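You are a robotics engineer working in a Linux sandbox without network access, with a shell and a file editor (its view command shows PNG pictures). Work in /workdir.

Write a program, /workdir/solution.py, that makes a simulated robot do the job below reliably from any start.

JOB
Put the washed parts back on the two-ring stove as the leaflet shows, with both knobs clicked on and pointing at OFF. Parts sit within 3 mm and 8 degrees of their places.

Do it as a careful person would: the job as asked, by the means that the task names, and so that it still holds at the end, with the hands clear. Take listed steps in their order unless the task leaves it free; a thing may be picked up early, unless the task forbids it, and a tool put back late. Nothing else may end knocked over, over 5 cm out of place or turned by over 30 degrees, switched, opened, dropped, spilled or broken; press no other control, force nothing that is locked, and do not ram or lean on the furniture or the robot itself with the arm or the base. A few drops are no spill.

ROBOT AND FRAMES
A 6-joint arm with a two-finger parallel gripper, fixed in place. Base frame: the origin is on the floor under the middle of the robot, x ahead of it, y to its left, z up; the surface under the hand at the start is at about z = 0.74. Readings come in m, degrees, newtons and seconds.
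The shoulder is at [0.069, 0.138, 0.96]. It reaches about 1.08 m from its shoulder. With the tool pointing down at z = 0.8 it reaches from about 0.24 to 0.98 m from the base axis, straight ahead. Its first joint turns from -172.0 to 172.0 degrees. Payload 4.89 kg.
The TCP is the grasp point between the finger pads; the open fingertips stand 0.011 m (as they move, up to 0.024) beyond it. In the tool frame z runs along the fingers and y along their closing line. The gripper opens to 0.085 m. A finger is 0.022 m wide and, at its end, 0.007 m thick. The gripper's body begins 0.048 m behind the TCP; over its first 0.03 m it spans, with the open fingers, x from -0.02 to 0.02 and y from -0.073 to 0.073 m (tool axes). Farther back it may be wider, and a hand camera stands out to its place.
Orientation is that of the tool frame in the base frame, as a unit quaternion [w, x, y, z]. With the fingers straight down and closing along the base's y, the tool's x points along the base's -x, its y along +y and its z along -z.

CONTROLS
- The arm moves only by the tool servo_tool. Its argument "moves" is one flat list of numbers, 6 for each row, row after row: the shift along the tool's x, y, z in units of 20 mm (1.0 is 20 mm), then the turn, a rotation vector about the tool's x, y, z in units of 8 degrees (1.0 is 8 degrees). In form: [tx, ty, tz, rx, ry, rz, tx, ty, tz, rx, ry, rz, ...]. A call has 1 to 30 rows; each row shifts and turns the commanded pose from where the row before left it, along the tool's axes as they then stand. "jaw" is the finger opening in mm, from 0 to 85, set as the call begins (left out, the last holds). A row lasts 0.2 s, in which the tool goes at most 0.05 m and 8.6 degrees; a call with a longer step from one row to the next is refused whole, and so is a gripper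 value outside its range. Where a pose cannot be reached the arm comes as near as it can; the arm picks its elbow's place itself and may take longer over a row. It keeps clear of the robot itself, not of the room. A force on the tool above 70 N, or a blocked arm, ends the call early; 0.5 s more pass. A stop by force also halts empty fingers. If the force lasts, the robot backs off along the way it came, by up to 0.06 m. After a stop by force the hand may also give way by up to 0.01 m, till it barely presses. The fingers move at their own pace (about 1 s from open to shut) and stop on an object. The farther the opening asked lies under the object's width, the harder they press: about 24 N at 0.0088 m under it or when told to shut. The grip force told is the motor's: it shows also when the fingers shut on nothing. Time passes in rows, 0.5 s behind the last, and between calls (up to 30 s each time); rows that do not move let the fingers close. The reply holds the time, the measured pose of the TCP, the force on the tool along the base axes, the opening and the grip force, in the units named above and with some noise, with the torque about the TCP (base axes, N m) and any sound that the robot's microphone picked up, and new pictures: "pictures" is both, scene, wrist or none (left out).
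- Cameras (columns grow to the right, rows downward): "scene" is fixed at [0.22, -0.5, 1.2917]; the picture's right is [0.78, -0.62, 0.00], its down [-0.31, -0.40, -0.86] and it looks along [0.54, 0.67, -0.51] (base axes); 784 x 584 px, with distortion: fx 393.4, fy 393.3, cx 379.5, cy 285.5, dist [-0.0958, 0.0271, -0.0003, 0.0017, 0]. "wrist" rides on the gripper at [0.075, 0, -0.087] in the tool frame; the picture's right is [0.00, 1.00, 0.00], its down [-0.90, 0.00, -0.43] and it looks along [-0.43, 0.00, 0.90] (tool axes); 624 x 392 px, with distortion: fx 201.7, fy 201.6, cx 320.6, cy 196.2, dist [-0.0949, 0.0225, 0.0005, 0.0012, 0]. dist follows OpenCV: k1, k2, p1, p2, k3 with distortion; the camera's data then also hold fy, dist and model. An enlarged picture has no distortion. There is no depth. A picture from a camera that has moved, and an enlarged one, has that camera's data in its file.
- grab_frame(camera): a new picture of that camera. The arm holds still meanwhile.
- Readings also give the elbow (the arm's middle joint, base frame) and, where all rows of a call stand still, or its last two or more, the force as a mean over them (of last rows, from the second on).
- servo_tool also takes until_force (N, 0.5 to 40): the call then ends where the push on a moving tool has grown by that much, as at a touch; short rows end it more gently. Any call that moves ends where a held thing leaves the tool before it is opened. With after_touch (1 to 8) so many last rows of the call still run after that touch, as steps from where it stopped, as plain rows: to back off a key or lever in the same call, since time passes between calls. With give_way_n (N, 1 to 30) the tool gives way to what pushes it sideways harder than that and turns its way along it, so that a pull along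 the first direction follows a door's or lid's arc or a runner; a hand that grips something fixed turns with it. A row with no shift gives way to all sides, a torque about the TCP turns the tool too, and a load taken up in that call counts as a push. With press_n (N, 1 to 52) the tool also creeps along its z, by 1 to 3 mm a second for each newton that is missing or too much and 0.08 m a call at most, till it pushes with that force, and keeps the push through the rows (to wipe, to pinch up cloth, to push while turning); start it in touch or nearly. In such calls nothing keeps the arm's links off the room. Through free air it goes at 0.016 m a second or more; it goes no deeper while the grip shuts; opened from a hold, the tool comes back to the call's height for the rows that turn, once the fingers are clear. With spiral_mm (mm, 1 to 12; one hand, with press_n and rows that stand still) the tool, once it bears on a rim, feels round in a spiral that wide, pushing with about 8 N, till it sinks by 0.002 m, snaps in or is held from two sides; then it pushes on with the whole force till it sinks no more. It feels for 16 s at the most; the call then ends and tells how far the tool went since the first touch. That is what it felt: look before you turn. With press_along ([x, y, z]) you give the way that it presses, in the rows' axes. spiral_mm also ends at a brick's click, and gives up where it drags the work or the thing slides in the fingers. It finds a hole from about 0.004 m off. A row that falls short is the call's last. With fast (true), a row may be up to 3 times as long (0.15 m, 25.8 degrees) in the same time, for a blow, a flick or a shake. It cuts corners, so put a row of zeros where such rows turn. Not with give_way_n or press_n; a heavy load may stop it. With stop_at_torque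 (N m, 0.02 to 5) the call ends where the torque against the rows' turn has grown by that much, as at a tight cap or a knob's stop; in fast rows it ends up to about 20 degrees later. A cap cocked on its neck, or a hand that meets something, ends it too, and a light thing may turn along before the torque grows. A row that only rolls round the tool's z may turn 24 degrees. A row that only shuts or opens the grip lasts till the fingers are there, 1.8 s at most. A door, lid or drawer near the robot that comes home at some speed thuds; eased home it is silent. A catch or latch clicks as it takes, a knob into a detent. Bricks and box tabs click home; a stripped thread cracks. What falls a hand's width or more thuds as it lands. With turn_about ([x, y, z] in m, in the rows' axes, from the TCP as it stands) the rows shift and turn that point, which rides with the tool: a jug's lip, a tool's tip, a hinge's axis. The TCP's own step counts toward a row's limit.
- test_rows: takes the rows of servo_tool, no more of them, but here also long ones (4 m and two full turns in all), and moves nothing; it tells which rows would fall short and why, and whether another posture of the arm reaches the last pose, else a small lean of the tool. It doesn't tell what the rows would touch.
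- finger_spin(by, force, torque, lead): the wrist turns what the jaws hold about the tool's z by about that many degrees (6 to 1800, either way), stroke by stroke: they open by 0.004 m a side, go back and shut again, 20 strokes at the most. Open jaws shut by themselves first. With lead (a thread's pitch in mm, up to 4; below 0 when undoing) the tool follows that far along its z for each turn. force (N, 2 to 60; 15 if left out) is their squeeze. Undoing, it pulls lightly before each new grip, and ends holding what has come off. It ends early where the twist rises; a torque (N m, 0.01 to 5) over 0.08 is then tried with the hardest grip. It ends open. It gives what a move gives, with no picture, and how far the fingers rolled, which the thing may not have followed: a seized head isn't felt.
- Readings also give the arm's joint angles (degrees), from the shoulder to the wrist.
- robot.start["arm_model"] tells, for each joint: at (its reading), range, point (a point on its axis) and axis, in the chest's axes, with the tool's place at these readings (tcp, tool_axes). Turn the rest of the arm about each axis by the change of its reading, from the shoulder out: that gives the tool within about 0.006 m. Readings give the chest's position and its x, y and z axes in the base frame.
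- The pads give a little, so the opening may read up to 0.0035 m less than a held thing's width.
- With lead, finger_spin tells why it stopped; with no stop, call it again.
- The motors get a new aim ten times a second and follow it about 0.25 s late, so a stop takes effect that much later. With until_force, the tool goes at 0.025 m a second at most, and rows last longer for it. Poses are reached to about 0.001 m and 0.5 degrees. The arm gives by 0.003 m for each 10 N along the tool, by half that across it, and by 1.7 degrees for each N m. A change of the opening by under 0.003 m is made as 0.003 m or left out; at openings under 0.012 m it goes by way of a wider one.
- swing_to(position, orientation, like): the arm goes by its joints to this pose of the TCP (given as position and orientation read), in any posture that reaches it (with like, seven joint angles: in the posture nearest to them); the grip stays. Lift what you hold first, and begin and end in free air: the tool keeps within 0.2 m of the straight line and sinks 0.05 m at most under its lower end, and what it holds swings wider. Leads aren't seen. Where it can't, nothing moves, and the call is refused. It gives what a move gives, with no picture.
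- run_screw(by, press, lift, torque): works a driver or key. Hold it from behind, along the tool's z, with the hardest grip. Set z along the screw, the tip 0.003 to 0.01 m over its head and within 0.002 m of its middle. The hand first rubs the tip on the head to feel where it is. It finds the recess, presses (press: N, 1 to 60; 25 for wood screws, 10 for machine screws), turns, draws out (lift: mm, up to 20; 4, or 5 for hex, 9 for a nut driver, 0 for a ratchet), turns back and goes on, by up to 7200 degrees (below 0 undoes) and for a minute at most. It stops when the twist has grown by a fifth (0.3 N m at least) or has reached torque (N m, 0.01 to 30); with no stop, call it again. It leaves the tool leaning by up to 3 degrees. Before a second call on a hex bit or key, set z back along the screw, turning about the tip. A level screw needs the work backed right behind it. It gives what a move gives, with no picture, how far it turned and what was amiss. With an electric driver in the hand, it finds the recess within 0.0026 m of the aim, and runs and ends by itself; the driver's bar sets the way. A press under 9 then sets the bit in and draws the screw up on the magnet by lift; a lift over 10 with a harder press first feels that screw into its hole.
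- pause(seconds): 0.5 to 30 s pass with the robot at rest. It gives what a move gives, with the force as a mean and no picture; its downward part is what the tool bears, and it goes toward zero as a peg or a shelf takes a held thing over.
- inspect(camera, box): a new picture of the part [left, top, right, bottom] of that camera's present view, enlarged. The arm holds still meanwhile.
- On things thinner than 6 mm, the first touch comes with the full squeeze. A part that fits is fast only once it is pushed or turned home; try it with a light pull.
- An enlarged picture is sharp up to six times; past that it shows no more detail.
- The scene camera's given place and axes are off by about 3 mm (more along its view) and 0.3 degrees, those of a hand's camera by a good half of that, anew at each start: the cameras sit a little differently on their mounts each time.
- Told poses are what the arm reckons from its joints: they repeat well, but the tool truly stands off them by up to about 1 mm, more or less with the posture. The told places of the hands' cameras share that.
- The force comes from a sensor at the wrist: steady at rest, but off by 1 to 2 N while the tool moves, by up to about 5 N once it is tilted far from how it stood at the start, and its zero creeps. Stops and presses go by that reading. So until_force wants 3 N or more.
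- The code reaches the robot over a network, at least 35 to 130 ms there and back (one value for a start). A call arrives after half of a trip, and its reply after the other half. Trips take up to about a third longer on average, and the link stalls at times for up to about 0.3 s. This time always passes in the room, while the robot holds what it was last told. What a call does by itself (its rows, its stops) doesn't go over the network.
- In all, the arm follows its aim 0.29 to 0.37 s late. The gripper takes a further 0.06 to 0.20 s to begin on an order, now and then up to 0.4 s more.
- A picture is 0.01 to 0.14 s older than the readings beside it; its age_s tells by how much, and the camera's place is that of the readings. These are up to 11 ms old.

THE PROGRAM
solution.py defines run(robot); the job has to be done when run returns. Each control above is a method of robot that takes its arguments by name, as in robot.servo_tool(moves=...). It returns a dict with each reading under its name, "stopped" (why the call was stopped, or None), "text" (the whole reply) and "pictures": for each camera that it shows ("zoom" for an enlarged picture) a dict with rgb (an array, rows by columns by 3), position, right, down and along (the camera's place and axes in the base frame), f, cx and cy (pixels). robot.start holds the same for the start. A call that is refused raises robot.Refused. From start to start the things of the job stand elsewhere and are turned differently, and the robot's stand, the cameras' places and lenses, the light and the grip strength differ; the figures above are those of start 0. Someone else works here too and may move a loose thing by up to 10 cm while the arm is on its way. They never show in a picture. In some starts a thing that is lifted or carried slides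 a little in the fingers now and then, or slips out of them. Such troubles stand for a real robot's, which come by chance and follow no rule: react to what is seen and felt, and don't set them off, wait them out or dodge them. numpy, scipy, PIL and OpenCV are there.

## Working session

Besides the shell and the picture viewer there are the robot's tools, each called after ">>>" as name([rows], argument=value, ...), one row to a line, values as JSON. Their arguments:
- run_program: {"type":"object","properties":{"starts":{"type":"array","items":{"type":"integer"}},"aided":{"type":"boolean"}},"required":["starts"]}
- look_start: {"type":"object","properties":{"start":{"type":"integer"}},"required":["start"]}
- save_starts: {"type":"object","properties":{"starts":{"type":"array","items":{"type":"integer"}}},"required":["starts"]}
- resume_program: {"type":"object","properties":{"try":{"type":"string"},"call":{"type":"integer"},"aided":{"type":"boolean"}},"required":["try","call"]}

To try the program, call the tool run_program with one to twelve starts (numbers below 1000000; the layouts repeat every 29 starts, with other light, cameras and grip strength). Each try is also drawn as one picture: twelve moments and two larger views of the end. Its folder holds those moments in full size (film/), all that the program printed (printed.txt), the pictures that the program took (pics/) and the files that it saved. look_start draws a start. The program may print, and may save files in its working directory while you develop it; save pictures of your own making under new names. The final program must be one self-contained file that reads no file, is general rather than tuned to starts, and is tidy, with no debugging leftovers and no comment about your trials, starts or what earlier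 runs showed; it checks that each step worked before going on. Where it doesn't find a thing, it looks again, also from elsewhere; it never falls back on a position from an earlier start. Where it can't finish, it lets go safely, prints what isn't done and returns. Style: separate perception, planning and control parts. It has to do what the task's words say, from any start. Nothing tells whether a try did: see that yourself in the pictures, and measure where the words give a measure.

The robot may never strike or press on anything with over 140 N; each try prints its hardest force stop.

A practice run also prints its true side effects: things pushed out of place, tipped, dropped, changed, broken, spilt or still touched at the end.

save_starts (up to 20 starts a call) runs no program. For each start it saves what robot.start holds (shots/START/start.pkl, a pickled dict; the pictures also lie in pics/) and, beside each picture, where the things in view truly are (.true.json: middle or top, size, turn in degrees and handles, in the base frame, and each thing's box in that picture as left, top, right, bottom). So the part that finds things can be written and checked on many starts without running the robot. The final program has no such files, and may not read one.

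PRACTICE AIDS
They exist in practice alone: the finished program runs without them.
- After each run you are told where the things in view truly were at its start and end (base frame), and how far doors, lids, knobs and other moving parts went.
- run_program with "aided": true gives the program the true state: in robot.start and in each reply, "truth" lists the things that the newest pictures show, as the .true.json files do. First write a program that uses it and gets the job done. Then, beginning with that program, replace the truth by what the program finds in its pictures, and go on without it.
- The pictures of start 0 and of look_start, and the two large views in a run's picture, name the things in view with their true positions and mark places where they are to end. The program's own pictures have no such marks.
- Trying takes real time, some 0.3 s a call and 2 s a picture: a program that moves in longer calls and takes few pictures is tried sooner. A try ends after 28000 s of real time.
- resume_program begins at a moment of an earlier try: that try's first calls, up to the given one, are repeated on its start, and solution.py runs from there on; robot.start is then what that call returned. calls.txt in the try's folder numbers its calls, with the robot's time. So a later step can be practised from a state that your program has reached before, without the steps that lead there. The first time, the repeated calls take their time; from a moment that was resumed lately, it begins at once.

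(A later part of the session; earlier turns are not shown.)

```bash
cd /workdir; cat dev/p3_scene.py
```

```text
class Relief:
    """The height of everything known, on a grid of 1 mm in the stove's frame."""
    LOW, HIGH = np.array([-0.45, -0.75]), np.array([0.5, 0.75])

    def __init__(self, frame, floor):
        self.frame, self.floor = frame, floor
        self.heights = np.full(np.round((self.HIGH - self.LOW) / MM).astype(int), floor, np.float32)

    def _cells(self, points):
        cells = np.round((self.frame.local(points)[..., :2] - self.LOW) / MM).astype(int)
        return tuple(np.moveaxis(np.clip(cells, 0, np.array(self.heights.shape) - 1), -1, 0))

    def _with_heights(self, heights):
        relief = copy.copy(self)
        relief.heights = heights
        return relief

    def with_things(self, things):
        marks = np.full_like(self.heights, self.floor)
        for shape, pose in things:
            points = pose.apply(shape.skin)
            np.maximum.at(marks, self._cells(points), points[:, 2])
        marks = cv2.morphologyEx(marks, cv2.MORPH_CLOSE, np.ones((5, 5), np.uint8))
        return self._with_heights(np.maximum(self.heights, marks))

    def with_wall(self, xs, ys, top):
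        heights = self.heights.copy()
        low, high = np.round((np.column_stack([xs, ys]) - self.LOW) / MM).astype(int).clip(0)
        heights[low[0]:high[0], low[1]:high[1]] = top
        return self._with_heights(heights)

    def grown(self, margin):
        """The relief with everything wider by this many mm."""
        brush = cv2.getStructuringElement(cv2.MORPH_ELLIPSE, (2 * margin + 1, 2 * margin + 1))
        return self._with_heights(cv2.dilate(self.heights, brush))

    def shrunk(self):
        """The relief with everything 2 mm narrower, so that a snug fit doesn't count as resting on the rim."""
        return self._with_heights(cv2.erode(self.heights, np.ones((5, 5), np.uint8)))

    def under(self, points):
        return self.heights[self._cells(points)]

    def clearance(self, points):
        """How far these points can sink before one of them touches."""
        return float((points[:, 2] - self.under(points)).min())


@dataclass(eq=False)
class Part:
    kind: Kind
    pose: Pose
    views: list                 # the latest pictures that show it in this pose
    seat: Seat = None
    doubtful: bool = False

    @property
    def thing(self):
        return self.kind.shape, self.pose

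    @property
    def middle(self):
        return self.pose.apply(self.kind.shape.middle)

    def crowds(self, other):
        """Whether the two would take up the same room. A small part can lie in or under a wide one."""
        radii = self.kind.shape.radius, other.kind.shape.radius
        room = 0.7 * sum(radii) if max(radii) < 0.05 or min(radii) > 0.05 else 0.012
        return np.linalg.norm(self.middle - other.middle) < room


# The shares of a part's edges and of its finish that pictures have to confirm.
CLEAR, FAIR, FAINT = (0.6, 0.5), (0.48, 0.4), (0.35, 0.0)


class Evidence:
    """How well some views bear out that a part of a kind lies in a pose."""

    def __init__(self, kind, pose, views):
        seen = [SeenEdges(kind.shape, pose, view) for view in views]
        self.found = np.mean([edges.found() for edges in seen])
        self.expected = np.mean([edges.expected() for edges in seen])
        self.finish = np.mean([finish_share(kind, pose, view) for view in views])
        self.share = self.found / max(self.expected, 0.03)
        self.merit = (self.found - 0.6 * (self.expected - self.found)) * (0.2 + 0.8 * self.finish)

    def reaches(self, level):
        return self.share > level[0] and self.finish >= level[1]


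def finish_share(kind, pose, view):
    """The share of the part's outline in the picture that has the colour of its finish. Glare hides any colour."""
    skin = pose.apply(kind.shape.skin)
    pixels = np.round(view.project(skin[view.shows(skin)])).astype(int)
    if len(pixels) < 20:
        return 0.0
    (left, top), (right, bottom) = pixels.min(axis=0), pixels.max(axis=0) + 1
    mask = np.zeros((bottom - top + 40, right - left + 40), np.uint8)
    mask[pixels[:, 1] - top + 20, pixels[:, 0] - left + 20] = 1
    gap = 2 * min(int(2.2 * MM / view.pixel_size(pose.p)), 12) + 3
    mask = cv2.erode(cv2.dilate(mask, np.ones((gap, gap), np.uint8)), np.ones((gap + 2, gap + 2), np.uint8))
    colours = view.rgb[top:bottom, left:right][mask[20:-20, 20:-20] > 0].astype(float)
    if len(colours) < 20:
        return 0.0
    red, green, blue = colours.T
    bright = colours.max(axis=1)
    grey = np.ptp(colours, axis=1) < 0.25 * bright + 10
    yellow = (red - blue > np.interp(bright, (150, 240), (0.4, 0.08)) * red) & (red > 0.9 * green)
    fits = {"brass": yellow, "steel": grey, "black": (grey & (bright < 175)) | (bright < 75)}
    return float(np.maximum(fits[kind.finish], 0.6 * (bright > 210)).mean())


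def likelier_twin(kind, pose, views):
    """Of a pose and the one with the same outline, a knob turned round or a lid turned over, the one that shows."""
    def stripe(view, pose):
        lines = [pose.apply(np.array([(x, y, 23) for x in range(6, 14)]) * MM) for y in (0, -3.3, 3.3)]
        middle, left, right = (np.sqrt(view.sample(view.rgb, line).mean(axis=1) + 10) for line in lines)
        return np.mean((middle - np.maximum(left, right)).clip(0) * view.shows(lines[0]))

    if kind is KNOB:
        twin = pose @ at(0, 0, 0, 180)
        return twin if sum(stripe(view, twin) - stripe(view, pose) for view in views) > 0.5 else pose
    if kind.spigot:
        twin = pose @ Pose(rot_x(180), UP * (kind.grips[0].low + kind.grips[0].high) * MM)
        twin = align(kind.shape, twin, views, (1.0, 0.6), leeway(0.7, 1.0))
        return twin if Evidence(kind, twin, views).merit > Evidence(kind, pose, views).merit + 0.01 else pose
    return pose


def fit_part(kind, pose, views):
    """Aligns a part that lies about here. One view says little about height, so that is held."""
    height = 1.0 if len(views) == 1 else 5.0
    pose = align(kind.shape, pose, views, (2.5, 1.5, 1.0, 0.6), leeway((8, 8, height), (6, 6, 15)))
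    return likelier_twin(kind, pose, views)


def refit(part, view):
    """The part's pose after a new view, and the views that show it so; None if it isn't there."""
    kind, views = part.kind, [view] + part.views[:2]
    alone = fit_part(kind, part.pose, [view])
    evidence = Evidence(kind, alone, [view])
    plain = evidence.reaches(FAIR)
    trials = [(part.pose, 0.85 if part.doubtful or len(views) < 3 else 0.65), (alone, 0.85)]
    for guess, need in trials if plain else trials[:not part.doubtful]:
        joint = fit_part(kind, guess, views)
        share = Evidence(kind, joint, [view]).share
        if share > max(need * evidence.share, FAINT[0]) and Evidence(kind, joint, views).reaches(FAIR):
            return joint, views
    return (alone, [view]) if plain else None


def fit_resting(kind, pose, views, ground):
    """Aligns a part once more, resting on the ground. It lies level if it nearly does, or is flat and not propped."""
    shape, middle = kind.shape, pose.apply(kind.shape.middle)

    def settled(pose, tilt, tolerances):
        gap, height = ground.shrunk().clearance(pose.apply(shape.skin)), 3.0
        if abs(gap) < 8 * MM:
            sight = middle - views[0].camera.p
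            pose, height = pose.shifted(-gap * sight / sight[2]), 0.15
        return align(shape, pose, views, tolerances, leeway((3, 3, height), (tilt, tilt, 10)))

    R = rot_between(pose.axis, UP) @ pose.R
    level = Pose(R, middle - R @ shape.middle)
    if pose.tilt < 5 and shape.radius * np.radians(pose.tilt) < 3 * MM:
        return settled(level, 0.05, (1.0, 0.6))
    pose = settled(pose, 6.0, (1.0, 0.6))
    flat = 2 * shape.middle[2] < shape.radius
    if flat and pose.tilt < 40 and np.ptp(ground.grown(3).under(pose.apply(shape.skin))) < MM:
        level = settled(level, 0.05, (2.5, 1.5, 1.0, 0.6))
        if Evidence(kind, level, views).share > 0.65 * Evidence(kind, pose, views).share:
            return level
    return pose


def fit_held(kind, held, tool, view):
    """The part's pose in the tool frame, or None. It may have slid or pivoted since it lay at `held`."""
    def trial(guess, tolerances, shift, turn):
        pose = align(kind.shape, guess, [view], tolerances, leeway(shift, turn, tool.R))
        return pose, Evidence(kind, pose, [view])

    expected = tool @ held
    pose, evidence = trial(expected, (1.2, 0.7, 0.4), (1.0, 0.6, 0.3), (0.7, 0.7, 0.7))
    stayed = evidence.reaches(FAINT) and np.less(misfit(kind, pose, expected), (1.6, 3)).all()
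    best, bar = (pose, 1.2 * evidence.merit) if stayed else (None, 0.0)
    moves = [(0, sag, pivot) for sag in range(0, 13, 3) for pivot in range(-16, 17, 8)]
    for aside, sag, pivot in moves + [(aside, 0, 0) for aside in range(-15, 16, 3) if aside]:
        guess = (tool @ Pose(rot_y(pivot), np.array([aside * MM, 0, 0])) @ held).raised(-sag * MM)
        pose, evidence = trial(guess, (1.5, 1.0, 0.6), (1.0, 0.6, 1.5), (1.0, 2.0, 1.0))
        merit = evidence.merit * (1 - abs(pivot) / 160 - 0.04 * (aside != 0))
        if merit > bar and evidence.share > FAIR[0]:
            best, bar = pose, merit
    return best and tool.inverse() @ likelier_twin(kind, best, [view])


def misfit(kind, pose, target):
    """How far a part is from a target pose: (mm, degrees)."""
    off = target.inverse() @ pose
    turn = abs(wrap(heading(off.R[:, 0]), kind.period)) if kind.period else 0.0
    return np.linalg.norm(off.apply(kind.shape.middle) - kind.shape.middle) / MM, max(off.tilt, turn)


@functools.lru_cache(maxsize=None)
def attitudes(kind, thorough):
    """Rotations in which to look for a part, so close together that its rim moves by under 1 cm between them."""
    step = np.degrees(9 * MM / kind.shape.radius)
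    tilts = kind.usual_tilts
    if thorough:
        tilts = [*np.arange(0, 36, step), 180] if kind.shape.radius > 0.05 else np.linspace(0, 180, int(180 / step) + 1)
    spins = np.linspace(0, kind.period, int(kind.period / step) + 1, endpoint=False)
    grid = [rot_z(azimuth) @ rot_y(tilt) @ rot_z(spin - azimuth) for tilt in tilts for spin in spins for azimuth in
            np.linspace(0, 360, int(360 * np.sin(np.radians(tilt)) / step) + 1, endpoint=False)]
    return grid + [rot_z(azimuth) @ rot_y(tilt) @ rot_z(spin)
                   for tilt, spin in kind.fallen if thorough for azimuth in range(0, 360, 12)]


class Finder:
    """Tries parts in many attitudes at the round places of one view."""
    BINS = 8

    def __init__(self, view, ground):
        self.view, self.ground = view, ground
        self.pixel = view.pixel_size(view.on_level(view.size / 2, ground.floor + 0.02)[0])
        w, c, s = np.moveaxis(view.edges, -1, 0)
        width = max(1.3 * MM / self.pixel, 1.0)
        layers = []
        for doubled in np.arange(self.BINS) * 2 * np.pi / self.BINS:
            layer = w * (np.maximum(c * np.cos(doubled) + s * np.sin(doubled), 0) / (w + 1e-6)) ** 4
            layers.append(np.minimum(cv2.GaussianBlur(layer, (0, 0), width) * width * 3, 1))
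        self.layers = np.array(layers)

    def resting(self, shape, R, pixel):
        """The pose in which the shape rests on the ground with its middle at this pixel."""
        skin, z = (shape.skin[::7] - shape.middle) @ R.T, self.ground.floor + 0.09
        for _ in range(2):
            middle = self.view.on_level(pixel, z)[0]
            z -= self.ground.clearance(skin + middle)
        return Pose(R, self.view.on_level(pixel, z)[0] - R @ shape.middle)

    def best_shift(self, shape, R, pixel):
        """How well the shape fits in this attitude near the pixel, and at which pixel best."""
        pose = self.resting(shape, R, pixel)
        index = np.arange(0, len(shape.points), 3)
        index = index[~shape.hides(shape.points[index], pose.local(self.view.camera.p))]
        uv, normal, _, _ = self.view.across(pose.apply(shape.points[index]), shape.tangents[index] @ R.T)
        bins = np.round(np.arctan2(normal[:, 1], normal[:, 0]) / np.pi * self.BINS).astype(int) % self.BINS
        steps = np.arange(-7, 8) * max(1.5 * MM, shape.radius / 25) / self.pixel
        u, v = (np.clip(np.round(uv[:, i, None] + steps).astype(int), 0, self.view.size[i] - 1) for i in (0, 1))
        support = self.layers[bins[:, None, None], v[:, None, :], u[:, :, None]]
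        scores = np.tensordot(shape.lengths[index], support - 0.3, 1)
        i, j = np.unravel_index(scores.argmax(), scores.shape)
        return scores[i, j], pixel + [steps[i], steps[j]]

    def guesses(self, place, kind, thorough):
        """The likeliest poses for a part of this kind at a round place."""
        pixel = self.view.project(place)
        tried = [(*self.best_shift(kind.shape, R, pixel), R) for R in attitudes(kind, thorough)]
        best = sorted(tried, key=lambda trial: -trial[0])[:6 if thorough else 3]
        if not any(trial is tried[0] for trial in best):
            best.append(tried[0])
        return [self.resting(kind.shape, R, pixel) for score, pixel, R in best if score > 0]


class Scene:
    """What is known of the stove, its board and the parts."""

    def __init__(self, stove):
        self.stove, self.board, self.parts = stove, stove @ BOARD_UNDER_STOVE, []
        self.last_seen, self.suspects = {}, {}
        self.bare = Relief(stove, self.board.p[2] - BOARD_THICKNESS).with_things([(BOARD, self.board)])
        self.fixed = self.bare.with_things([(STOVE, stove)])

    def move_stove(self, stove):
        for part in self.seated():
            part.pose = stove @ self.stove.inverse() @ part.pose
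        self.stove, self.fixed = stove, self.bare.with_things([(STOVE, stove)])

    def seated(self):
        return [part for part in self.parts if part.seat]

    def built(self):
        """The stove with the parts that sit on it, as one shape."""
        return Assembly([(STOVE, at(0, 0, 0))] + [(part.kind.shape, self.stove.inverse() @ part.pose)
                                                  for part in self.seated()])

    def over(self, seat):
        """The seated parts over a seat, the uppermost first."""
        return sorted((part for part in self.seated() if seat.bears(part.seat)), key=lambda part: -SEATS.index(part.seat))

    def loose(self, kind=None):
        return [part for part in self.parts if not part.seat and kind in (None, part.kind)]

    def strays(self):
        """The loose parts that lie on the stove."""
        return [part for part in self.loose() if self.fixed.under(part.middle) > self.stove.p[2] - 0.01]

    def filled(self, seat):
        return any(part.seat is seat for part in self.parts)

    def missing(self):
        return [kind for kind in KINDS if sum(part.kind is kind for part in self.parts) < kind.count]

    def forget(self, part):
        self.parts.remove(part)
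        self.last_seen[part.kind] = part.middle

    def without(self, parts):
        scene = copy.copy(self)
        scene.parts = [part for part in self.parts if part not in parts]
        return scene

    def relief(self):
        return self.fixed.with_things(part.thing for part in self.parts)

    def among_others(self, view, part=None):
        return view.behind([(STOVE, self.stove)] + [other.thing for other in self.parts if other is not part])

    def stove_in(self, view):
        """The stove's pose as this view has it, which takes out the arm's small errors; None if it isn't there."""
        built = self.built()
        pose = align(built, self.stove, [view], (2, 1.2, 0.7, 0.5), leeway(0.7, (0.02, 0.02, 0.1)))
        seen = SeenEdges(built, pose, view)
        there = seen.found() > 0.4 * max(seen.lengths.sum(), 0.1) and np.linalg.norm(pose.p - self.stove.p) < 3 * MM
        return pose if there else None

    def seen_on_seat(self, seat, expected, view):
        """(the part, its misfit) where the view shows a part of the seat's kind about where expected, else None."""
        stove = self.stove_in(view.behind([(seat.kind.shape, expected)])) or self.stove
        target, sight = stove @ self.stove.inverse() @ expected, self.among_others(view)
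        pose = align(seat.kind.shape, target, [sight], (2.5, 1.5, 1.0, 0.6), leeway((3, 3, 0.4), (2, 2, 6)))
        pose = likelier_twin(seat.kind, pose, [sight])
        off = misfit(seat.kind, pose, target)
        if not Evidence(seat.kind, pose, [sight]).reaches((FAINT[0], FAIR[1]) if off[0] < 2 else FAIR):
            return None
        return Part(seat.kind, pose, [sight]), off

    def review(self, view):
        """Refits the loose parts that the view shows well, and forgets those that are no longer there."""
        for part in self.loose():
            sight = self.among_others(view, part)
            if sight.coverage(*part.thing) < 0.7:
                continue
            refitted = refit(part, sight)
            if refitted:
                pose, part.views = refitted
                part.pose = fit_resting(part.kind, pose, part.views, self.without([part]).relief())
                part.doubtful = False
            else:
                self.forget(part)

    def discover(self, views, thorough=False):
        """Adds the missing parts that these views show clearly, and notes suspects for those that they hint at."""
        known = [(STOVE, self.stove), (BOARD, self.board)] + [part.thing for part in self.parts]
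        views = [self.among_others(view).unexplained(known) for view in views]
        ground, missing = self.relief(), self.missing()
        guesses = [(seat.kind, self.stove @ seat.pose) for seat in SEATS if thorough and seat.kind in missing]
        for wide in (False, True):
            kinds = [kind for kind in missing if (kind is SUPPORT) == wide]
            for place, finder in self._round_places(views, ground, wide) if kinds else ():
                guesses += [(kind, pose) for kind in kinds for pose in finder.guesses(place, kind, thorough)]
        candidates = filter(None, (self._weigh(kind, pose, views) for kind, pose in guesses))
        claimed, suspects = self.loose(), collections.defaultdict(list)
        for _, evidence, part in sorted(candidates, key=lambda candidate: -candidate[0]):
            if evidence.reaches(FAIR) and part.kind in self.missing() and not any(map(part.crowds, claimed)):
                claimed.append(part)
                if evidence.reaches(CLEAR):
                    part.pose = fit_resting(part.kind, part.pose, part.views, ground)
                    self.parts.append(part)
                elif len(suspects[part.kind]) < 2:
                    suspects[part.kind].append(replace(part, doubtful=True))
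        self.suspects.update(suspects)

    @staticmethod
    def _round_places(views, ground, wide):
        """Each round place on the table once, with the finder of the view that has it nearest its middle."""
        radii, blur, most = ((66, 69, 72, 75), 5, 3) if wide else (range(12, 32, 2), 3, 12)
        places = []
        for view in views:
            finder = Finder(view, ground)
            for place in round_places(view, ground.floor + 0.02, radii, blur, most):
                if PART_SPAN[0] < ground.frame.local(place)[0] < PART_SPAN[1]:
                    places.append((np.abs(view.project(place) / view.size - 0.5).max(), place, finder))
        kept = []
        for _, place, finder in sorted(places, key=lambda entry: entry[0]):
            if all(np.linalg.norm(place - other) > 0.012 for other, _ in kept):
                kept.append((place, finder))
        return kept

    @staticmethod
    def _weigh(kind, pose, views):
        """(rank, evidence, part) for a guess. A tilted ring can look like a level one; the level one is likelier."""
        shares = [view.coverage(kind.shape, pose) for view in views]
        if max(shares) < 0.5:
            return None
        views = [view for view, share in zip(views, shares) if share >= min(0.9, max(shares))]
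        pose = fit_part(kind, pose, views)
        evidence = Evidence(kind, pose, views)
        return evidence.merit * (1.1 if pose.tilt < 6 else 1.0), evidence, Part(kind, pose, views)
```

```bash
cd /workdir; cat dev/p4_kin.py dev/p5_plan.py
```

```text
HOUSING = np.vstack([circle(58 * np.sin(a), -58 * np.cos(a), count=int(22 * np.sin(a)) + 1)[0]
                     for a in np.radians([0, 20, 40, 65, 90])])


class Kinematics:
    """The arm's joints, in the elbow-up posture that it starts in."""

    def __init__(self, start):
        model = start["arm_model"]
        chest = Pose(np.array(start["chest axes"], float).T, np.array(start["chest position"], float))
        used = [0, 1, 3, 4, 5, 6]
        points = chest.apply(np.array(model["point"])[used])
        side = chest.R @ np.array(model["axis"][1])
        along_tool = chest.R @ np.array(model["axis"][6])
        flat = points - np.outer((points - points[0]) @ side, side)
        self.base = points[0]
        self.upper = np.linalg.norm(flat[2] - flat[1])
        self.fore = np.linalg.norm(flat[3] - flat[2])
        self.offset = (points[4] - points[0]) @ side
        self.link = abs((points[5] - points[4]) @ (chest.R @ np.array(model["axis"][5])))
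        self.hand = (chest.apply(model["tcp"]) - points[4]) @ along_tool
        self.roll_limit = min(abs(a) for a in model["range"][6])

    def solve(self, pose):
        """(base turn, stretch, elevation, wrist pitch, wrist swing, roll) for a tool pose."""
        z = pose.axis
        wrist = pose.p - self.hand * z - self.base
        turn = np.arctan2(wrist[1], wrist[0]) - np.arcsin(min(1.0, self.offset / np.hypot(*wrist[:2])))
        out = np.array([np.cos(turn), np.sin(turn), 0.0])
        side = np.cross(UP, out)
        link = unit(np.cross(z, side))
        end = wrist - self.link * link
        reach, height = end @ out, end[2]
        roll = np.arctan2(np.cross(-link, pose.R[:, 0]) @ z, -link @ pose.R[:, 0])
        return np.array([turn, np.hypot(reach, height), np.arctan2(height, reach),
                         np.arctan2(link[2], link @ out), np.arcsin(np.clip(z @ side, -1, 1)), roll])

    def pose(self, state):
        """The inverse of solve."""
        turn, stretch, elevation, pitch, swing, roll = state
        R = rot([0, 0, turn]) @ rot([0, -pitch, 0])
        arm = np.array([stretch * np.cos(elevation), self.offset, stretch * np.sin(elevation)])
        wrist = self.base + rot([0, 0, turn]) @ arm + self.link * R[:, 0]
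        R = R @ rot([swing, 0, 0]) @ TOOL_DOWN @ rot([0, 0, roll])
        return Pose(R, wrist + self.hand * R[:, 2])

    def spare(self, pose):
        """How much reach is left at this pose, in m; negative where the arm can't or shouldn't go."""
        state = self.solve(pose)
        stretch, (pitch, swing, roll) = state[1], np.degrees(state[3:])
        if abs(roll) > self.roll_limit - 6 or abs(swing) > 68 or not -60 < pitch < 92 or stretch < 0.22:
            return -1.0
        return self.upper + self.fore - 0.004 - stretch

    def within_reach(self, pose):
        """The pose, drawn in towards the robot as far as need be."""
        inward = unit((self.base - pose.p) * [1, 1, 0])
        for _ in range(3):
            pose = pose.shifted(inward * max(0.0, self.solve(pose)[1] - self.upper - self.fore + 0.004))
        return pose

    def bulk(self, pose):
        """Points on the undersides of the wrist's housings and of the forearm."""
        turn, stretch, elevation, pitch, _, _ = self.solve(pose)
        R = rot([0, 0, turn])
        bend = np.arccos(np.clip((self.upper ** 2 + stretch ** 2 - self.fore ** 2) / (2 * self.upper * stretch), -1, 1))
        elbow = self.base + self.upper * R @ [np.cos(elevation + bend), 0, np.sin(elevation + bend)]
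        end = self.base + stretch * R @ [np.cos(elevation), 0, np.sin(elevation)]
        wrist = pose.p - self.hand * pose.axis
        centres = np.vstack([np.linspace(wrist, end + self.offset * R[:, 1], 3), [end + self.offset / 2 * R[:, 1]],
                             np.linspace(end, elbow, 7)[:5]])
        return (centres[:, None] + HOUSING).reshape(-1, 3)

    def path(self, start, goal):
        """A function of 0..1 that leads from one pose to another within the joints' limits."""
        a, b = self.solve(start), self.solve(goal)

        def between(t):
            pose = self.pose(a + (b - a) * t)
            pose.p[2] = start.p[2] + (goal.p[2] - start.p[2]) * t
            return self.within_reach(pose)
        return between



def straight(start, goal):
    turn = rotation_vector(start.R.T @ goal.R)
    return lambda t: Pose(start.R @ rot(turn * t), start.p + (goal.p - start.p) * t)


@functools.lru_cache(maxsize=None)
def hand_points(opening):
    """The hand's skin in the tool frame: the fingers, and the rest."""
    skin = fingers_shape(opening).skin
    return skin[skin[:, 2] > -20 * MM], np.vstack([skin[skin[:, 2] <= -20 * MM][::3], HAND_BODY.skin])


@dataclass(frozen=True)
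class Hold:
    """One way to have a part between the pads."""
    grip: Grip
    spin: float                 # of the closing line, about the part's axis
    lean: float                 # of the tool, about the closing line
    depth: float                # how far the fingertips reach past the middle of the grip, in mm
    aside: float                # how far the middle of the grip is from that of the pads, in mm
    gap: int                    # between each open finger and the part, in mm

    @property
    def opening(self):
        return self.grip.width + 2 * self.gap

    def tool(self):
        """The tool's pose in the part's frame."""
        R = rot_y(self.lean) @ TOOL_DOWN
        contact = np.array([self.grip.off_centre, 0, (self.grip.low + self.grip.high) / 2])
        tcp = contact - R @ [self.aside, 0, finger_reach(self.grip.width) - self.depth]
        return at(0, 0, 0, self.spin) @ Pose(R, tcp * MM)

    @property
    def touch(self):
        """How long the line is along which each pad touches the part, in mm."""
        along = np.linspace(-0.5, 0.5, 21) * (self.grip.high - self.grip.low)
        sin, cos = np.sin(np.radians(self.lean)), np.cos(np.radians(self.lean))
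        on_pad = (np.abs(self.aside + along * sin) < 10) & (-along * cos < self.depth)
        return on_pad.mean() * (self.grip.high - self.grip.low)

    def fouls(self, shape):
        """Whether the hand would meet the part anywhere but at the grip."""
        x, y, z = self.tool.local(shape.skin).T / MM
        x, y, tip = np.abs(x), np.abs(y), finger_reach(self.grip.width)
        pads = (y < self.opening / 2 + 10) & (z < tip + 1.9)
        knuckles = (y < self.opening / 2 + 17) & (z < tip - 4)
        return bool((((x < 13) & (y > self.grip.width / 2 + 0.7) & (pads | knuckles)) | ((x < 24) & (z < -25))).any())


@functools.lru_cache(maxsize=None)
def holds_of(kind):
    """(cost, hold) for all sound holds of a kind, with the closing line along the part's y."""
    holds = []
    for rank, grip in enumerate(kind.grips):
        half = (grip.high - grip.low) / 2
        for lean, depth, aside, gap in itertools.product(range(-175, 181, 5), np.arange(half + 5, -1, -1.0),
                                                         (0, 4, -4, 7, -7), (9, 5)):
            hold = Hold(grip, 0, lean, depth, aside, gap)
            if hold.touch >= 4.4 and not hold.fouls(kind.shape):
                shallow = 0.25 * (half + 5 - depth) + 1.5 * max(0.0, 4 - depth)
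                holds.append((30 * rank + shallow + (abs(lean) / 12) ** 2 + aside ** 2 / 6 + 4 * (gap < 9), hold))
    return holds


@dataclass
class Pick:
    hold: Hold
    tool: Pose

    @property
    def way_out(self):
        """As near to straight up as the part between the fingers allows."""
        return unit(UP - self.tool.R[:, 1] * self.tool.R[2, 1])


class Room:
    """Tells where the hand fits, with a wide and a narrow margin to all but the given parts."""
    MARGINS = {9: 5, 5: 2}

    def __init__(self, scene, kinematics, without=()):
        self.kinematics = kinematics
        relief = scene.without(without).relief()
        for xs, ys, height in (LEAFLET_ZONE, COUNTER_ZONE):
            relief = relief.with_wall(xs, ys, scene.stove.p[2] + height)
        self.reliefs = {gap: relief.grown(margin) for gap, margin in self.MARGINS.items()}
        self.relief = self.reliefs[max(self.MARGINS)]

    def headroom(self, tool, opening, gap=9):
        """How far the hand could sink from this pose, less its margins."""
        fingers, body = hand_points(opening)
        room = self.reliefs[gap].clearance(tool.apply(fingers)) - 1.9 * MM
        if room < 0:
            return room
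        return min(room, self.relief.clearance(np.vstack([tool.apply(body), self.kinematics.bulk(tool)])) - 6 * MM)

    def admits(self, tool, hold):
        """Whether the hand can come down to this pose, and open and shut there."""
        return (self.kinematics.spare(tool) >= 0 and self.kinematics.spare(tool.raised(0.03)) >= 0
                and self.headroom(tool, hold.opening, hold.gap) >= 0 and self.headroom(tool, hold.grip.width, 5) >= 0)


class Planner:
    """Chooses holds and ways that the arm can reach without touching anything."""
    STEEPEST_PICK, STEEPEST_REST = 56, 88               # the tool's lean from straight down
    REST_TILTS = (*range(0, 81, 10), 180, 160, 140)     # a part that can't be righted at once is first moved clear

    def __init__(self, scene, kinematics):
        self.scene, self.kinematics = scene, kinematics

    def route(self, start, goal, opening, load=None):
        """Paths that lead up, across and down. The load is a shape and its pose in the hand."""
        if np.linalg.norm((goal.p - start.p)[:2]) < 0.01 and start.turn_to(goal) < 6:
            return [straight(start, goal)]
        relief = Room(self.scene, self.kinematics).relief
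        points = np.vstack(hand_points(opening) + ((load[1].apply(load[0].skin),) if load else ()))
        level = -np.inf
        for tool in map(self.kinematics.path(start, goal), np.linspace(0, 1, 40)):
            swept = tool.apply(points)
            over_loose_parts = swept[:, 2].min() - self.scene.board.p[2] - 0.045
            room = min(relief.clearance(swept), relief.clearance(self.kinematics.bulk(tool)), over_loose_parts)
            level = max(level, tool.p[2] - room + 0.02)
        first, last = (self.kinematics.within_reach(pose.raised(max(0.0, level - pose.p[2]))) for pose in (start, goal))
        return [straight(start, first), self.kinematics.path(first, last), straight(last, goal)]

    def lifted_clear(self, tool, opening):
        """The pose, raised till the hand is well clear of everything."""
        room = Room(self.scene, self.kinematics)
        while room.headroom(tool, opening) < 0.01:
            tool = tool.raised(0.005)
        return self.kinematics.within_reach(tool)

    def pick(self, part, seat, tool_now):
        """A way to take the part: for its seat if that can be, else for putting it down more handily."""
        return (seat and self.pick_for_seat(part, seat, tool_now)) or self.pick_for_turning(part, tool_now)

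    def hindrance(self, part, seat, tool_now):
        """The part that keeps the hand from this one and can itself be taken away, or None."""
        others = [other for other in self.scene.parts if other is not part and not (
            other.seat and (other.kind is KNOB or self.scene.over(other.seat)))]
        others.sort(key=lambda other: np.linalg.norm(other.middle - part.middle) - other.kind.shape.radius)
        for count, other in enumerate(others[:3], 1):
            if Planner(self.scene.without(others[:count]), self.kinematics).pick(part, seat, tool_now):
                return other
        return None

    def pick_for_seat(self, part, seat, tool_now):
        """The best way to take a part so that it can go straight on its seat, or None."""
        seatings, known = self._seatings(seat), {}
        there = self._room_for(part.kind, seatings[0], [part])

        def can_seat(hold):
            key = hold if part.kind.period else replace(hold, spin=0)
            if key not in known:
                known[key] = abs(hold.lean) <= 50 and any(there.admits(pose @ hold.tool, hold) for pose in seatings)
            return known[key]
        return next(self._picks(part, tool_now, can_seat), None)

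    def pick_for_turning(self, part, tool_now):
        """The way to take a part in which it can be put down most upright on a free spot, or None."""
        room = Room(self.scene, self.kinematics, [part])
        spots, picks = self._free_spots(part.kind, room), list(self._picks(part, tool_now, lambda hold: True))
        for tilt, pick in itertools.product(self.REST_TILTS, picks):
            if abs(abs(pick.hold.lean) - tilt) <= self.STEEPEST_REST and \
                    self._rest(part.kind, pick.hold, pick.hold.tool.inverse(), [tilt], spots, room):
                return pick
        return None

    def placing(self, hold, held, seat, tool_now):
        """(the part's pose on the seat, the hold with the gap to let go by) as the part lies in the hand, or None."""
        room = self._room_for(seat.kind, self.scene.stove @ seat.pose, [])
        roll_now = self.kinematics.solve(tool_now)[5]

        def effort(pose):
            roll = self.kinematics.solve(pose @ held.inverse())[5]
            return abs(roll - roll_now) + 0.3 * abs(roll)

        for gap, leniency in ((9, 0.0), (5, 0.0), (9, 1.5 * MM), (5, 1.5 * MM)):
            for pose in sorted(self._seatings(seat), key=effort):
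                if room.admits((pose @ held.inverse()).raised(leniency), replace(hold, gap=gap)):
                    return pose, replace(hold, gap=gap)
        return None

    def setting_down(self, kind, hold, held):
        """The most upright pose in which the part in the hand can be put on a free spot, or None."""
        room = Room(self.scene, self.kinematics)
        return self._rest(kind, hold, held, self.REST_TILTS, self._free_spots(kind, room), room)

    def _picks(self, part, tool_now, suits):
        """Picks whose hold suits, the best first, and one at most for each attitude of the tool."""
        room, roll_now = self._room_for(part.kind, part.pose, [part]), self.kinematics.solve(tool_now)[5]
        downhill, options = heading(part.pose.R.T @ UP), []
        for (grip, _), group in itertools.groupby(holds_of(part.kind), lambda entry: (entry[1].grip, entry[1].lean)):
            group = list(group)
            spins = downhill + np.arange(0, 360, 10) if grip.round else np.arange(0, 360, min(part.kind.period, 180))
            for spin in spins:
                hold = replace(group[-1][1], spin=spin, aside=0)
                tool = part.pose @ hold.tool
                steep, slope = 180 - tool.tilt, abs(90 - angle_between(tool.R[:, 1], UP))
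                if steep <= self.STEEPEST_PICK and slope <= 30 and self.kinematics.spare(tool) > -0.01 and \
                        room.headroom(tool.raised(0.008), hold.opening, hold.gap) >= 0:
                    roll = self.kinematics.solve(tool)[5]
                    cost = (steep / 16) ** 2 + (slope / 6) ** 2 + 0.4 * abs(roll - roll_now) + 0.2 * abs(roll)
                    options += [(cost + own, spin, hold) for own, hold in group]
        served = set()
        for _, spin, hold in sorted(options, key=lambda option: option[0]):
            if (hold.grip, hold.lean, spin) not in served:
                hold = replace(hold, spin=spin)
                pick = Pick(hold, part.pose @ hold.tool)
                if room.admits(pick.tool, hold) and room.admits(pick.tool.shifted(0.02 * pick.way_out), hold) \
                        and suits(hold):
                    served.add((hold.grip, hold.lean, spin))
                    yield pick

    def _seatings(self, seat):
        """The poses that all count as this seat."""
        return [self.scene.stove @ seat.pose @ at(0, 0, 0, yaw) for yaw in np.arange(0, 360, seat.kind.period or 15)]

    def _room_for(self, kind, pose, without):
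        """The room around a part in this pose. Narrower parts of the stack right under it can't meet the pads."""
        inside = [part for part in self.scene.seated() if np.linalg.norm((part.pose.p - pose.p)[:2]) < 2.5 * MM
                  and 2 * part.kind.shape.radius / MM < kind.grips[0].width - 1.5]
        return Room(self.scene, self.kinematics, without + inside)

    def _free_spots(self, kind, room):
        """Places on the board that are easy to reach and have the most bare wood around them."""
        level, cell = self.scene.board.p[2], 5 * MM
        around = ndimage.distance_transform_edt(np.abs(room.relief.heights[::5, ::5] - level) < MM) * cell
        spots = []
        for i in np.argwhere((around == ndimage.maximum_filter(around, 9)) & (around > 0.85 * kind.shape.bound)):
            spot = np.r_[room.relief.frame.apply([*(Relief.LOW + i * cell), 0])[:2], level]
            spots.append((min(around[tuple(i)], 0.075) - 0.3 * max(0.0, np.linalg.norm(spot[:2]) - 0.8), spot))
        return [spot for _, spot in sorted(spots, key=lambda entry: -entry[0])[:4]]

    def _rest(self, kind, hold, held, tilts, spots, room):
        """A pose on one of the spots for the part in the hand, tilted about the closing line as little as can be."""
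        level = rot_z(90 - heading(held.R[1]))
        for tilt, spot in itertools.product(tilts, spots):
            turns = [rot_z(yaw) @ rot_y(side * tilt) @ level for yaw in range(0, 360, 30) for side in (1, -1)]
            turns = [R for R in turns if (R @ held.R[2])[2] < -np.cos(np.radians(self.STEEPEST_REST))]
            if kind is KNOB:
                turns.sort(key=lambda R: -R[:, 0] @ self.scene.stove.R[:, 0])
            for R in turns:
                lowest = ((kind.shape.skin - kind.shape.middle) @ R[2]).min()
                pose = Pose(R, spot - UP * lowest - R @ kind.shape.middle)
                if room.admits(pose @ held.inverse(), hold):
                    return pose
        return None


def backed_off(tool):
    """The pose from which the camera sees what lies between the fingers at the given one."""
    return tool.shifted(-0.07 * tool.axis)


def lookout(kinematics, mount, target, distance, yaw=0.0, slant=20.0):
    """A tool pose whose camera sees the target from this distance, clear of the fingers."""
    bearing = heading(target - kinematics.base)
    for outward in range(0, 60, 5):
        sight = rot_z(bearing) @ rot_y(-outward) @ rot_z(yaw - bearing) @ rot_y(-slant)
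        R = sight @ rot_y(14) @ TOOL_DOWN
        pose = Pose(R, target + distance * sight[:, 2] - R @ mount.p)
        if kinematics.spare(pose) > 0.02:
            break
    return pose
```

```bash
cd /workdir; cat dev/p6_arm.py; cat dev/z_debug.py; cat dev/z_fault.py; cat dev/off.py; cat dev/sub.py; cat build.sh
```

```text
class Setback(Exception):
    """A step didn't work; the job goes on after a fresh look."""


class Arm:
    """Moves the tool and the fingers, and reads what they feel."""
    STILL = [0.0] * 6

    def __init__(self, robot):
        self.robot, self.reading = robot, robot.start
        self.aim, self.clicked = self.pose, False

    @property
    def pose(self):
        w, x, y, z = self.reading["orientation"]
        return Pose(Rotation.from_quat([x, y, z, w]).as_matrix(), np.array(self.reading["position"], float))

    @property
    def opening(self):
        return int(np.clip(round(self.reading["width"] / MM), 0, 85))

    @property
    def upward_force(self):
        return self.reading["force"][2]

    def holds(self, grip):
        return -3.7 < self.reading["width"] / MM - grip.width < 2.5

    def follow(self, paths):
        """Goes along free paths, one after the other."""
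        for path in paths:
            goal = path(1.0)
            if np.linalg.norm(goal.p - self.aim.p) > 0.2 * MM or self.aim.turn_to(goal) > 0.1:
                if not self._run(self._rows(path, 0.045, eased=True), goal):
                    raise Setback(f"a move was stopped ({self.reading['stopped']})")
                if np.linalg.norm(self.pose.p - goal.p) > 0.015:
                    self.rest()
                    raise Setback("the arm fell short of its aim")

    def feel_towards(self, goal, force, step):
        """Goes straight to the goal or till it meets this force; tells whether it got there."""
        return self._run(self._rows(straight(self.aim, goal), step, eased=False), goal, until_force=force)

    def press_down(self, force, spiral=None):
        """Pushes straight down, feeling round for the hole if asked to, and then takes the load off again."""
        unloaded = self.upward_force
        options = {"spiral_mm": spiral} if spiral else {}
        self._run([self.STILL] * 8, None, press_n=force, press_along=list(map(float, -self.pose.R[2])), **options)
        lowest = self.pose
        for _ in range(4):
            load = self.upward_force - unloaded
            if load < 2.5:
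                break
            self.aim = self.pose
            self._run(self._rows(straight(self.aim, self.aim.raised(0.38 * MM * load)), 0.004, eased=False), None)
        return lowest

    def set_opening(self, opening):
        self._run([self.STILL], self.aim, jaw=float(min(opening, 85)))

    def rest(self):
        """Lets the arm come to a stand, and takes its pose as the point to go on from."""
        self._run([self.STILL], None)

    def _rows(self, path, step, eased):
        """Rows for servo_tool that follow a path from the present aim."""
        ts = np.linspace(0, 1, 21)
        poses = [path(t) for t in ts]
        effort = np.cumsum([0] + [max(np.linalg.norm(b.p - a.p) / step, a.turn_to(b) / 7.5, 1e-9)
                                  for a, b in zip(poses, poses[1:])])
        count = int(np.ceil(effort[-1])) + (2 if eased and effort[-1] > 0.2 else 0)
        pace = np.minimum(np.minimum(np.arange(1, count + 1), np.arange(count, 0, -1)), 3 if eased else 1)
        poses = [self.aim] + [path(t) for t in np.interp(np.cumsum(pace) / pace.sum() * effort[-1], effort, ts)]
        return [[*a.local(b.p) / 0.02, *np.degrees(rotation_vector(a.R.T @ b.R)) / 8] for a, b in zip(poses, poses[1:])]

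    def _run(self, rows, goal, **options):
        for first in range(0, len(rows), 30):
            moves = [float(value) for row in rows[first:first + 30] for value in row]
            self.reading = self.robot.servo_tool(moves=moves, **options)
            self.clicked |= any(line.startswith("heard") and ("snap" in line or "click" in line)
                                for line in self.reading["text"].splitlines())
            if self.reading["stopped"]:
                self.aim = self.pose
                return False
        self.aim = goal or self.pose
        return True


class Eye:
    """The wrist camera."""

    def __init__(self, robot, arm):
        self.robot, self.arm = robot, arm
        self.lens = View(robot.start["pictures"]["wrist"])
        self.mount = arm.pose.inverse() @ self.lens.told
        self.correction = at(0, 0, 0)

    def whole_view(self):
        self.arm.rest()
        return self._view(self.robot.grab_frame(camera="wrist")["pictures"]["wrist"])

    def view_of(self, point, field):
        """An enlarged view that is `field` metres high at the point."""
        self.arm.rest()
        self.lens.camera = self.arm.pose @ self.mount
        height = np.clip(field / self.lens.pixel_size(point), 68, self.lens.size[1])
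        half = self.lens.size / self.lens.size[1] * height / 2
        middle = np.clip(self.lens.project(point), half, self.lens.size - half)
        box = [int(round(edge)) for edge in (*(middle - half), *(middle + half))]
        return self._view(self.robot.inspect(camera="wrist", box=box)["pictures"]["zoom"])

    def _view(self, picture):
        view = View(picture, self.correction)
        view.in_the_way = [(fingers_shape(self.arm.opening), self.arm.pose)]
        return view


def _debug():
    import time, builtins
    LOG = open('log.txt', 'w')
    def print(*a):
        builtins.print(*a, file=LOG); LOG.flush()
        s = str(a[0])
        if not s.startswith(' ') and not s.endswith(': seated'): builtins.print(*a)
    globals()['print'] = print
    def f(p): return np.round(p.p * 1000, 1).tolist(), np.round(np.degrees(rotation_vector(p.R)), 1).tolist()
    def wrap_(owner, name, after):
        orig = getattr(owner, name) if owner else globals()[name]
        def new(*a, **k):
            t = time.process_time(); r = orig(*a, **k); after(r, time.process_time() - t, *a, **k); return r
        setattr(owner, name, new) if owner else globals().__setitem__(name, new)
    G = {}
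    def ev(e): return f"s{e.share:.2f} f{e.finish:.2f} m{e.merit*1000:.0f}"
    def desc(p): return f"{p.kind.name} {np.round(p.middle*1000,1).tolist()} t{p.pose.tilt:.0f} n{len(p.views)} " + (ev(Evidence(p.kind, p.pose, p.views[:1])) if p.views else "") + truth_of(p.kind, p.middle)
    def run_(r, dt, s, rows, goal, **k):
        G['t'] = s.reading['time']
        x = [l for l in s.reading['text'].splitlines() if l.startswith('heard')]
        if s.reading['stopped'] or x or 'press_n' in k or 'jaw' in k:
            print(f"    . {G['t']:.0f}s", {a: b for a, b in k.items() if a != 'press_along'}, (s.reading['stopped'] or '')[:150].replace('the force on the tool changed by as much as was asked; the commanded pose now lies on the row\'s line, as far along as the tool got', 'touch'), x, np.round(s.pose.p*1000,1).tolist(), s.reading['force'], 'w', s.reading['width'])
    wrap_(Arm, '_run', run_)
    def view_(r, dt, s, pic):
        G['n'] = G.get('n', 0) + 1
    wrap_(Eye, '_view', view_)
    wrap_(None, 'align_with_camera', lambda r, dt, *a: print('  cal', f(r[0]), f(r[1])))
    def disc(r, dt, s, views, thorough=False):
        new = [p for p in s.parts if id(p) not in G.setdefault('known', {}) and not p.seat]
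        G['known'].update({id(p): p for p in new})
        print(f"  discover pic{G['n']} th={thorough} {dt:.1f}s missing", [k.name for k in s.missing()], 'suspects', [desc(p) for k, p in s.suspects.items() if k in s.missing()], *['\n      + ' + desc(p) for p in new])
    wrap_(Scene, 'discover', disc)
    orig_review = Scene.review
    def review(s, view):
        old = {p: p.pose for p in s.parts}
        orig_review(s, view)
        for p, pose in old.items():
            if p not in s.parts: print(f"  review pic{G['n']} LOST", p.kind.name, ev(Evidence(p.kind, fit_part(p.kind, pose, [s.among_others(view)]), [s.among_others(view)])))
            elif p.pose is not pose: print(f"  review pic{G['n']}", desc(p), 'moved %.1f/%.1f' % misfit(p.kind, p.pose, pose))
    Scene.review = review
    wrap_(Planner, 'pick', lambda r, dt, s, part, seat, now: print('  pick', part.kind.name, r and f"l{r.hold.lean} d{r.hold.depth} a{r.hold.aside} g{r.hold.gap} w{r.hold.grip.width} st{180-r.tool.tilt:.0f} yaw{heading(-r.tool.R[:,0]):.0f}", f"{dt:.1f}s"))
    def held_(r, dt, kind, held, tool, view):
        if r is None: return print(f"  held pic{G['n']} NONE", truth_of(kind, (tool @ held).apply(kind.shape.middle)))
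        print(f"  held pic{G['n']}", ev(Evidence(kind, tool @ r, [view])), 'd', np.round((r.apply(kind.shape.middle) - held.apply(kind.shape.middle)) * 1000, 1).tolist(), np.round(np.degrees(rotation_vector(r.R @ held.R.T)), 1).tolist(), f"t{(tool @ r).tilt:.0f}", truth_of(kind, (tool @ r).apply(kind.shape.middle)))
    wrap_(None, 'fit_held', held_)
    def sin(r, dt, s, v):
        e = SeenEdges(s.built(), r or s.stove, v)
        print('  stove_in', r and np.round((r.p - s.stove.p) * 1000, 1).tolist(), f"s{e.found()/max(e.lengths.sum(),1e-3):.2f} L{e.lengths.sum():.2f}")
    wrap_(Scene, 'stove_in', sin)
    TN = {'large cover': 'large burner cover', 'small cover': 'small burner cover', 'trivet': 'coffee pot trivet', 'knob': 'gas knob'}
    def truth_of(kind, p):
        T = [t for t in G.get('truth') or [] if t.get('name') == TN.get(kind.name, kind.name) and 'centre' in t]
        if not T: return ''
        t = min(T, key=lambda t: np.linalg.norm(np.array(t['centre']) - p))
        return f" TRUE-EST {np.round((np.array(t['centre']) - p) * 1000, 1).tolist()} t{t.get('tilt')} y{t.get('yaw')}"
    class Spy:
        def __init__(s, robot): s._r = robot
        def __getattr__(s, n):
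            a = getattr(s._r, n)
            if n not in ('inspect', 'grab_frame'): return a
            def call(**k):
                r = a(**k); t = r.get('truth'); G['truth'] = t.get('things') if isinstance(t, dict) else t; return r
            return call
    orig_run = run
    globals()['run'] = lambda robot: orig_run(Spy(robot))
    wrap_(Scene, 'seen_on_seat', lambda r, dt, s, seat, e, v: print(f"  seen pic{G['n']}", seat.name, r and (desc(r[0]), np.round(r[1], 1).tolist())))
    orig_lower = Job.lower_into
    def lower(s, goal, seat):
        print('  lower goal', np.round(goal.p * 1000, 1).tolist()); return orig_lower(s, goal, seat)
    Job.lower_into = lower


_debug()


def _faults(P_DROP=0.33, MOST=6):
    G = {'n': 0}
    orig_init, orig_run, orig_grasp = Job.__init__, Arm._run, Job.grasp
    def init(s, robot):
        orig_init(s, robot); G['job'] = s
        G['rng'] = np.random.default_rng(int(np.asarray(robot.start['pictures']['wrist']['rgb']).sum()))
    Job.__init__ = init
    def grasp(s, part, pick):
        G['due'] = None
        orig_grasp(s, part, pick)
        if G['n'] < MOST and G['rng'].random() < P_DROP: G['due'] = G['rng'].uniform(0.05, 1.0)
    Job.grasp = grasp
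    def run_(s, rows, goal, **k):
        job = G['job']
        if job.load and G.get('due') and not k and goal is not None and np.linalg.norm((goal.p - s.aim.p)[:2]) > 0.03:
            i = int(np.clip(G['due'] * len(rows), 1, len(rows) - 1)); G['due'] = None; G['n'] += 1
            orig_run(s, rows[:i], None)
            orig_run(s, rows[i:i + 3], None, jaw=float(min(85, job.load.hold.grip.width + 14)))
            orig_run(s, [s.STILL] * 2, None)
            orig_run(s, [s.STILL], None, jaw=0.0)
            s.reading = dict(s.reading, stopped=f'TEST DROP at {np.round(s.pose.p, 3).tolist()}')
            return False
        return orig_run(s, rows, goal, **k)
    Arm._run = run_


_faults()
import json,glob,sys,time,pickle,os
os.environ.setdefault('OMP_NUM_THREADS','1'); os.environ.setdefault('OPENBLAS_NUM_THREADS','1')
sys.path.insert(0,'dev'); sys.path.insert(0,'.')
exec(''.join(open(f).read() for f in sorted(glob.glob('dev/p[0-9]_*.py'))))
from mont import mont
from tab import things as true_things
def load(f):
    d=json.load(open(f[:-4]+'.json')); d['rgb']=cv2.imread(f)[:,:,::-1].copy(); return d
def draw(view,items,labels=None,im=None):
    im=np.ascontiguousarray(view.rgb[:,:,::-1]).copy() if im is None else im
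    for n,(shape,pose) in enumerate(items):
        e=SeenEdges(shape,pose,view)
        for u in view.project(e.points):
            cv2.circle(im,(int(round(u[0]*16)),int(round(u[1]*16))),12,(255,0,255),-1,cv2.LINE_AA,4)
        if labels and len(e.index): cv2.putText(im,labels[n],tuple(int(x) for x in view.project(pose.p)),0,0.5,(0,0,255),1)
    return im
def start_of(s): return pickle.load(open(f'shots/{s}/start.pkl','rb'))
def pose_of(reading):
    w, x, y, z = reading["orientation"]
    return Pose(Rotation.from_quat([x, y, z, w]).as_matrix(), np.array(reading["position"], float))
_s=start_of(0); MOUNT=pose_of(_s).inverse()@camera_of(_s['pictures']['wrist'])
def wrist_view(f,corr=None,opening=85):
    v=View(load(f),corr)
    tool=View(load(f)).told@MOUNT.inverse()
    v.in_the_way=[(fingers_shape(opening),tool)]
    return v
NAMES={'drip pan':PAN,'large burner':LARGE_BURNER,'small burner':SMALL_BURNER,'large flame ring':LARGE_RING,'small flame ring':SMALL_RING,'large burner cover':LARGE_COVER,'small burner cover':SMALL_COVER,'pan support':SUPPORT,'coffee pot trivet':TRIVET,'gas knob':KNOB}
def run_pics(d): return [None]+[f for f in sorted(glob.glob(f'runs/{d}/pics/*.png')) if '/000_' not in f]
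def setup(s, seated=0, drop=()):
    """scene of the latest run of start s with the first `seated` seats filled; kinds in drop lose one loose part"""
    d=s if isinstance(s,str) else sorted(glob.glob(f'runs/*_start{s}'))[-1][5:]; P=run_pics(d); cf=f'/tmp/set_{d}.pkl'
    if not os.path.exists(cf):
        S=find_stove(STOVE,wrist_view(P[1])); V=[wrist_view(f) for f in P[2:5]]
        S,c=align_with_camera(STOVE,Pose(S.R,np.r_[S.p[:2],0.8067]),V)
        sc=Scene(S); sc.discover([wrist_view(f,c) for f in P[5:10]])
        pickle.dump([(S.R,S.p),(c.R,c.p),[(KINDS.index(p.kind),p.pose.R,p.pose.p) for p in sc.parts]],open(cf,'wb'))
    S,c,parts=pickle.load(open(cf,'rb')); S,c=Pose(*S),Pose(*c); sc=Scene(S)
    sc.parts=[Part(KINDS[k],Pose(R,p),[]) for k,R,p in parts]
    for n,seat in enumerate(SEATS[:seated+len(drop)] if drop is True else SEATS[:seated]+[SEATS[i] for i in drop]):
        t=S@seat.pose; L=sc.loose(seat.kind)
        if L: sc.parts.remove(min(L,key=lambda p:np.linalg.norm(p.middle-t.p)))
        if n<seated: sc.parts.append(Part(seat.kind,t,[],seat))
    return P,c,sc
def dsc(p,v=None):
    e=Evidence(p.kind,p.pose,v or p.views); return f"{p.kind.name} {np.round(p.middle*1000,1).tolist()} t{p.pose.tilt:.0f} s{e.share:.2f} f{e.finish:.2f} m{e.merit*1000:.0f}"
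def sub(f,a,b):
    s=open(f).read(); assert s.count(a)==1,(f,a,s.count(a)); open(f,'w').write(s.replace(a,b))
def between(f,a,b,new):
    s=open(f).read(); assert s.count(a)==1,(f,a,s.count(a)); i=s.index(a); j=s.index(b,i+1); open(f,'w').write(s[:i]+new+s[j:])
#!/bin/bash
cd /workdir
cat dev/p[0-9]_*.py > solution.py
[ "$1" = dbg ] && cat dev/z_debug.py >> solution.py
python3 -c "import ast;ast.parse(open('solution.py').read())" && wc -l solution.py
```

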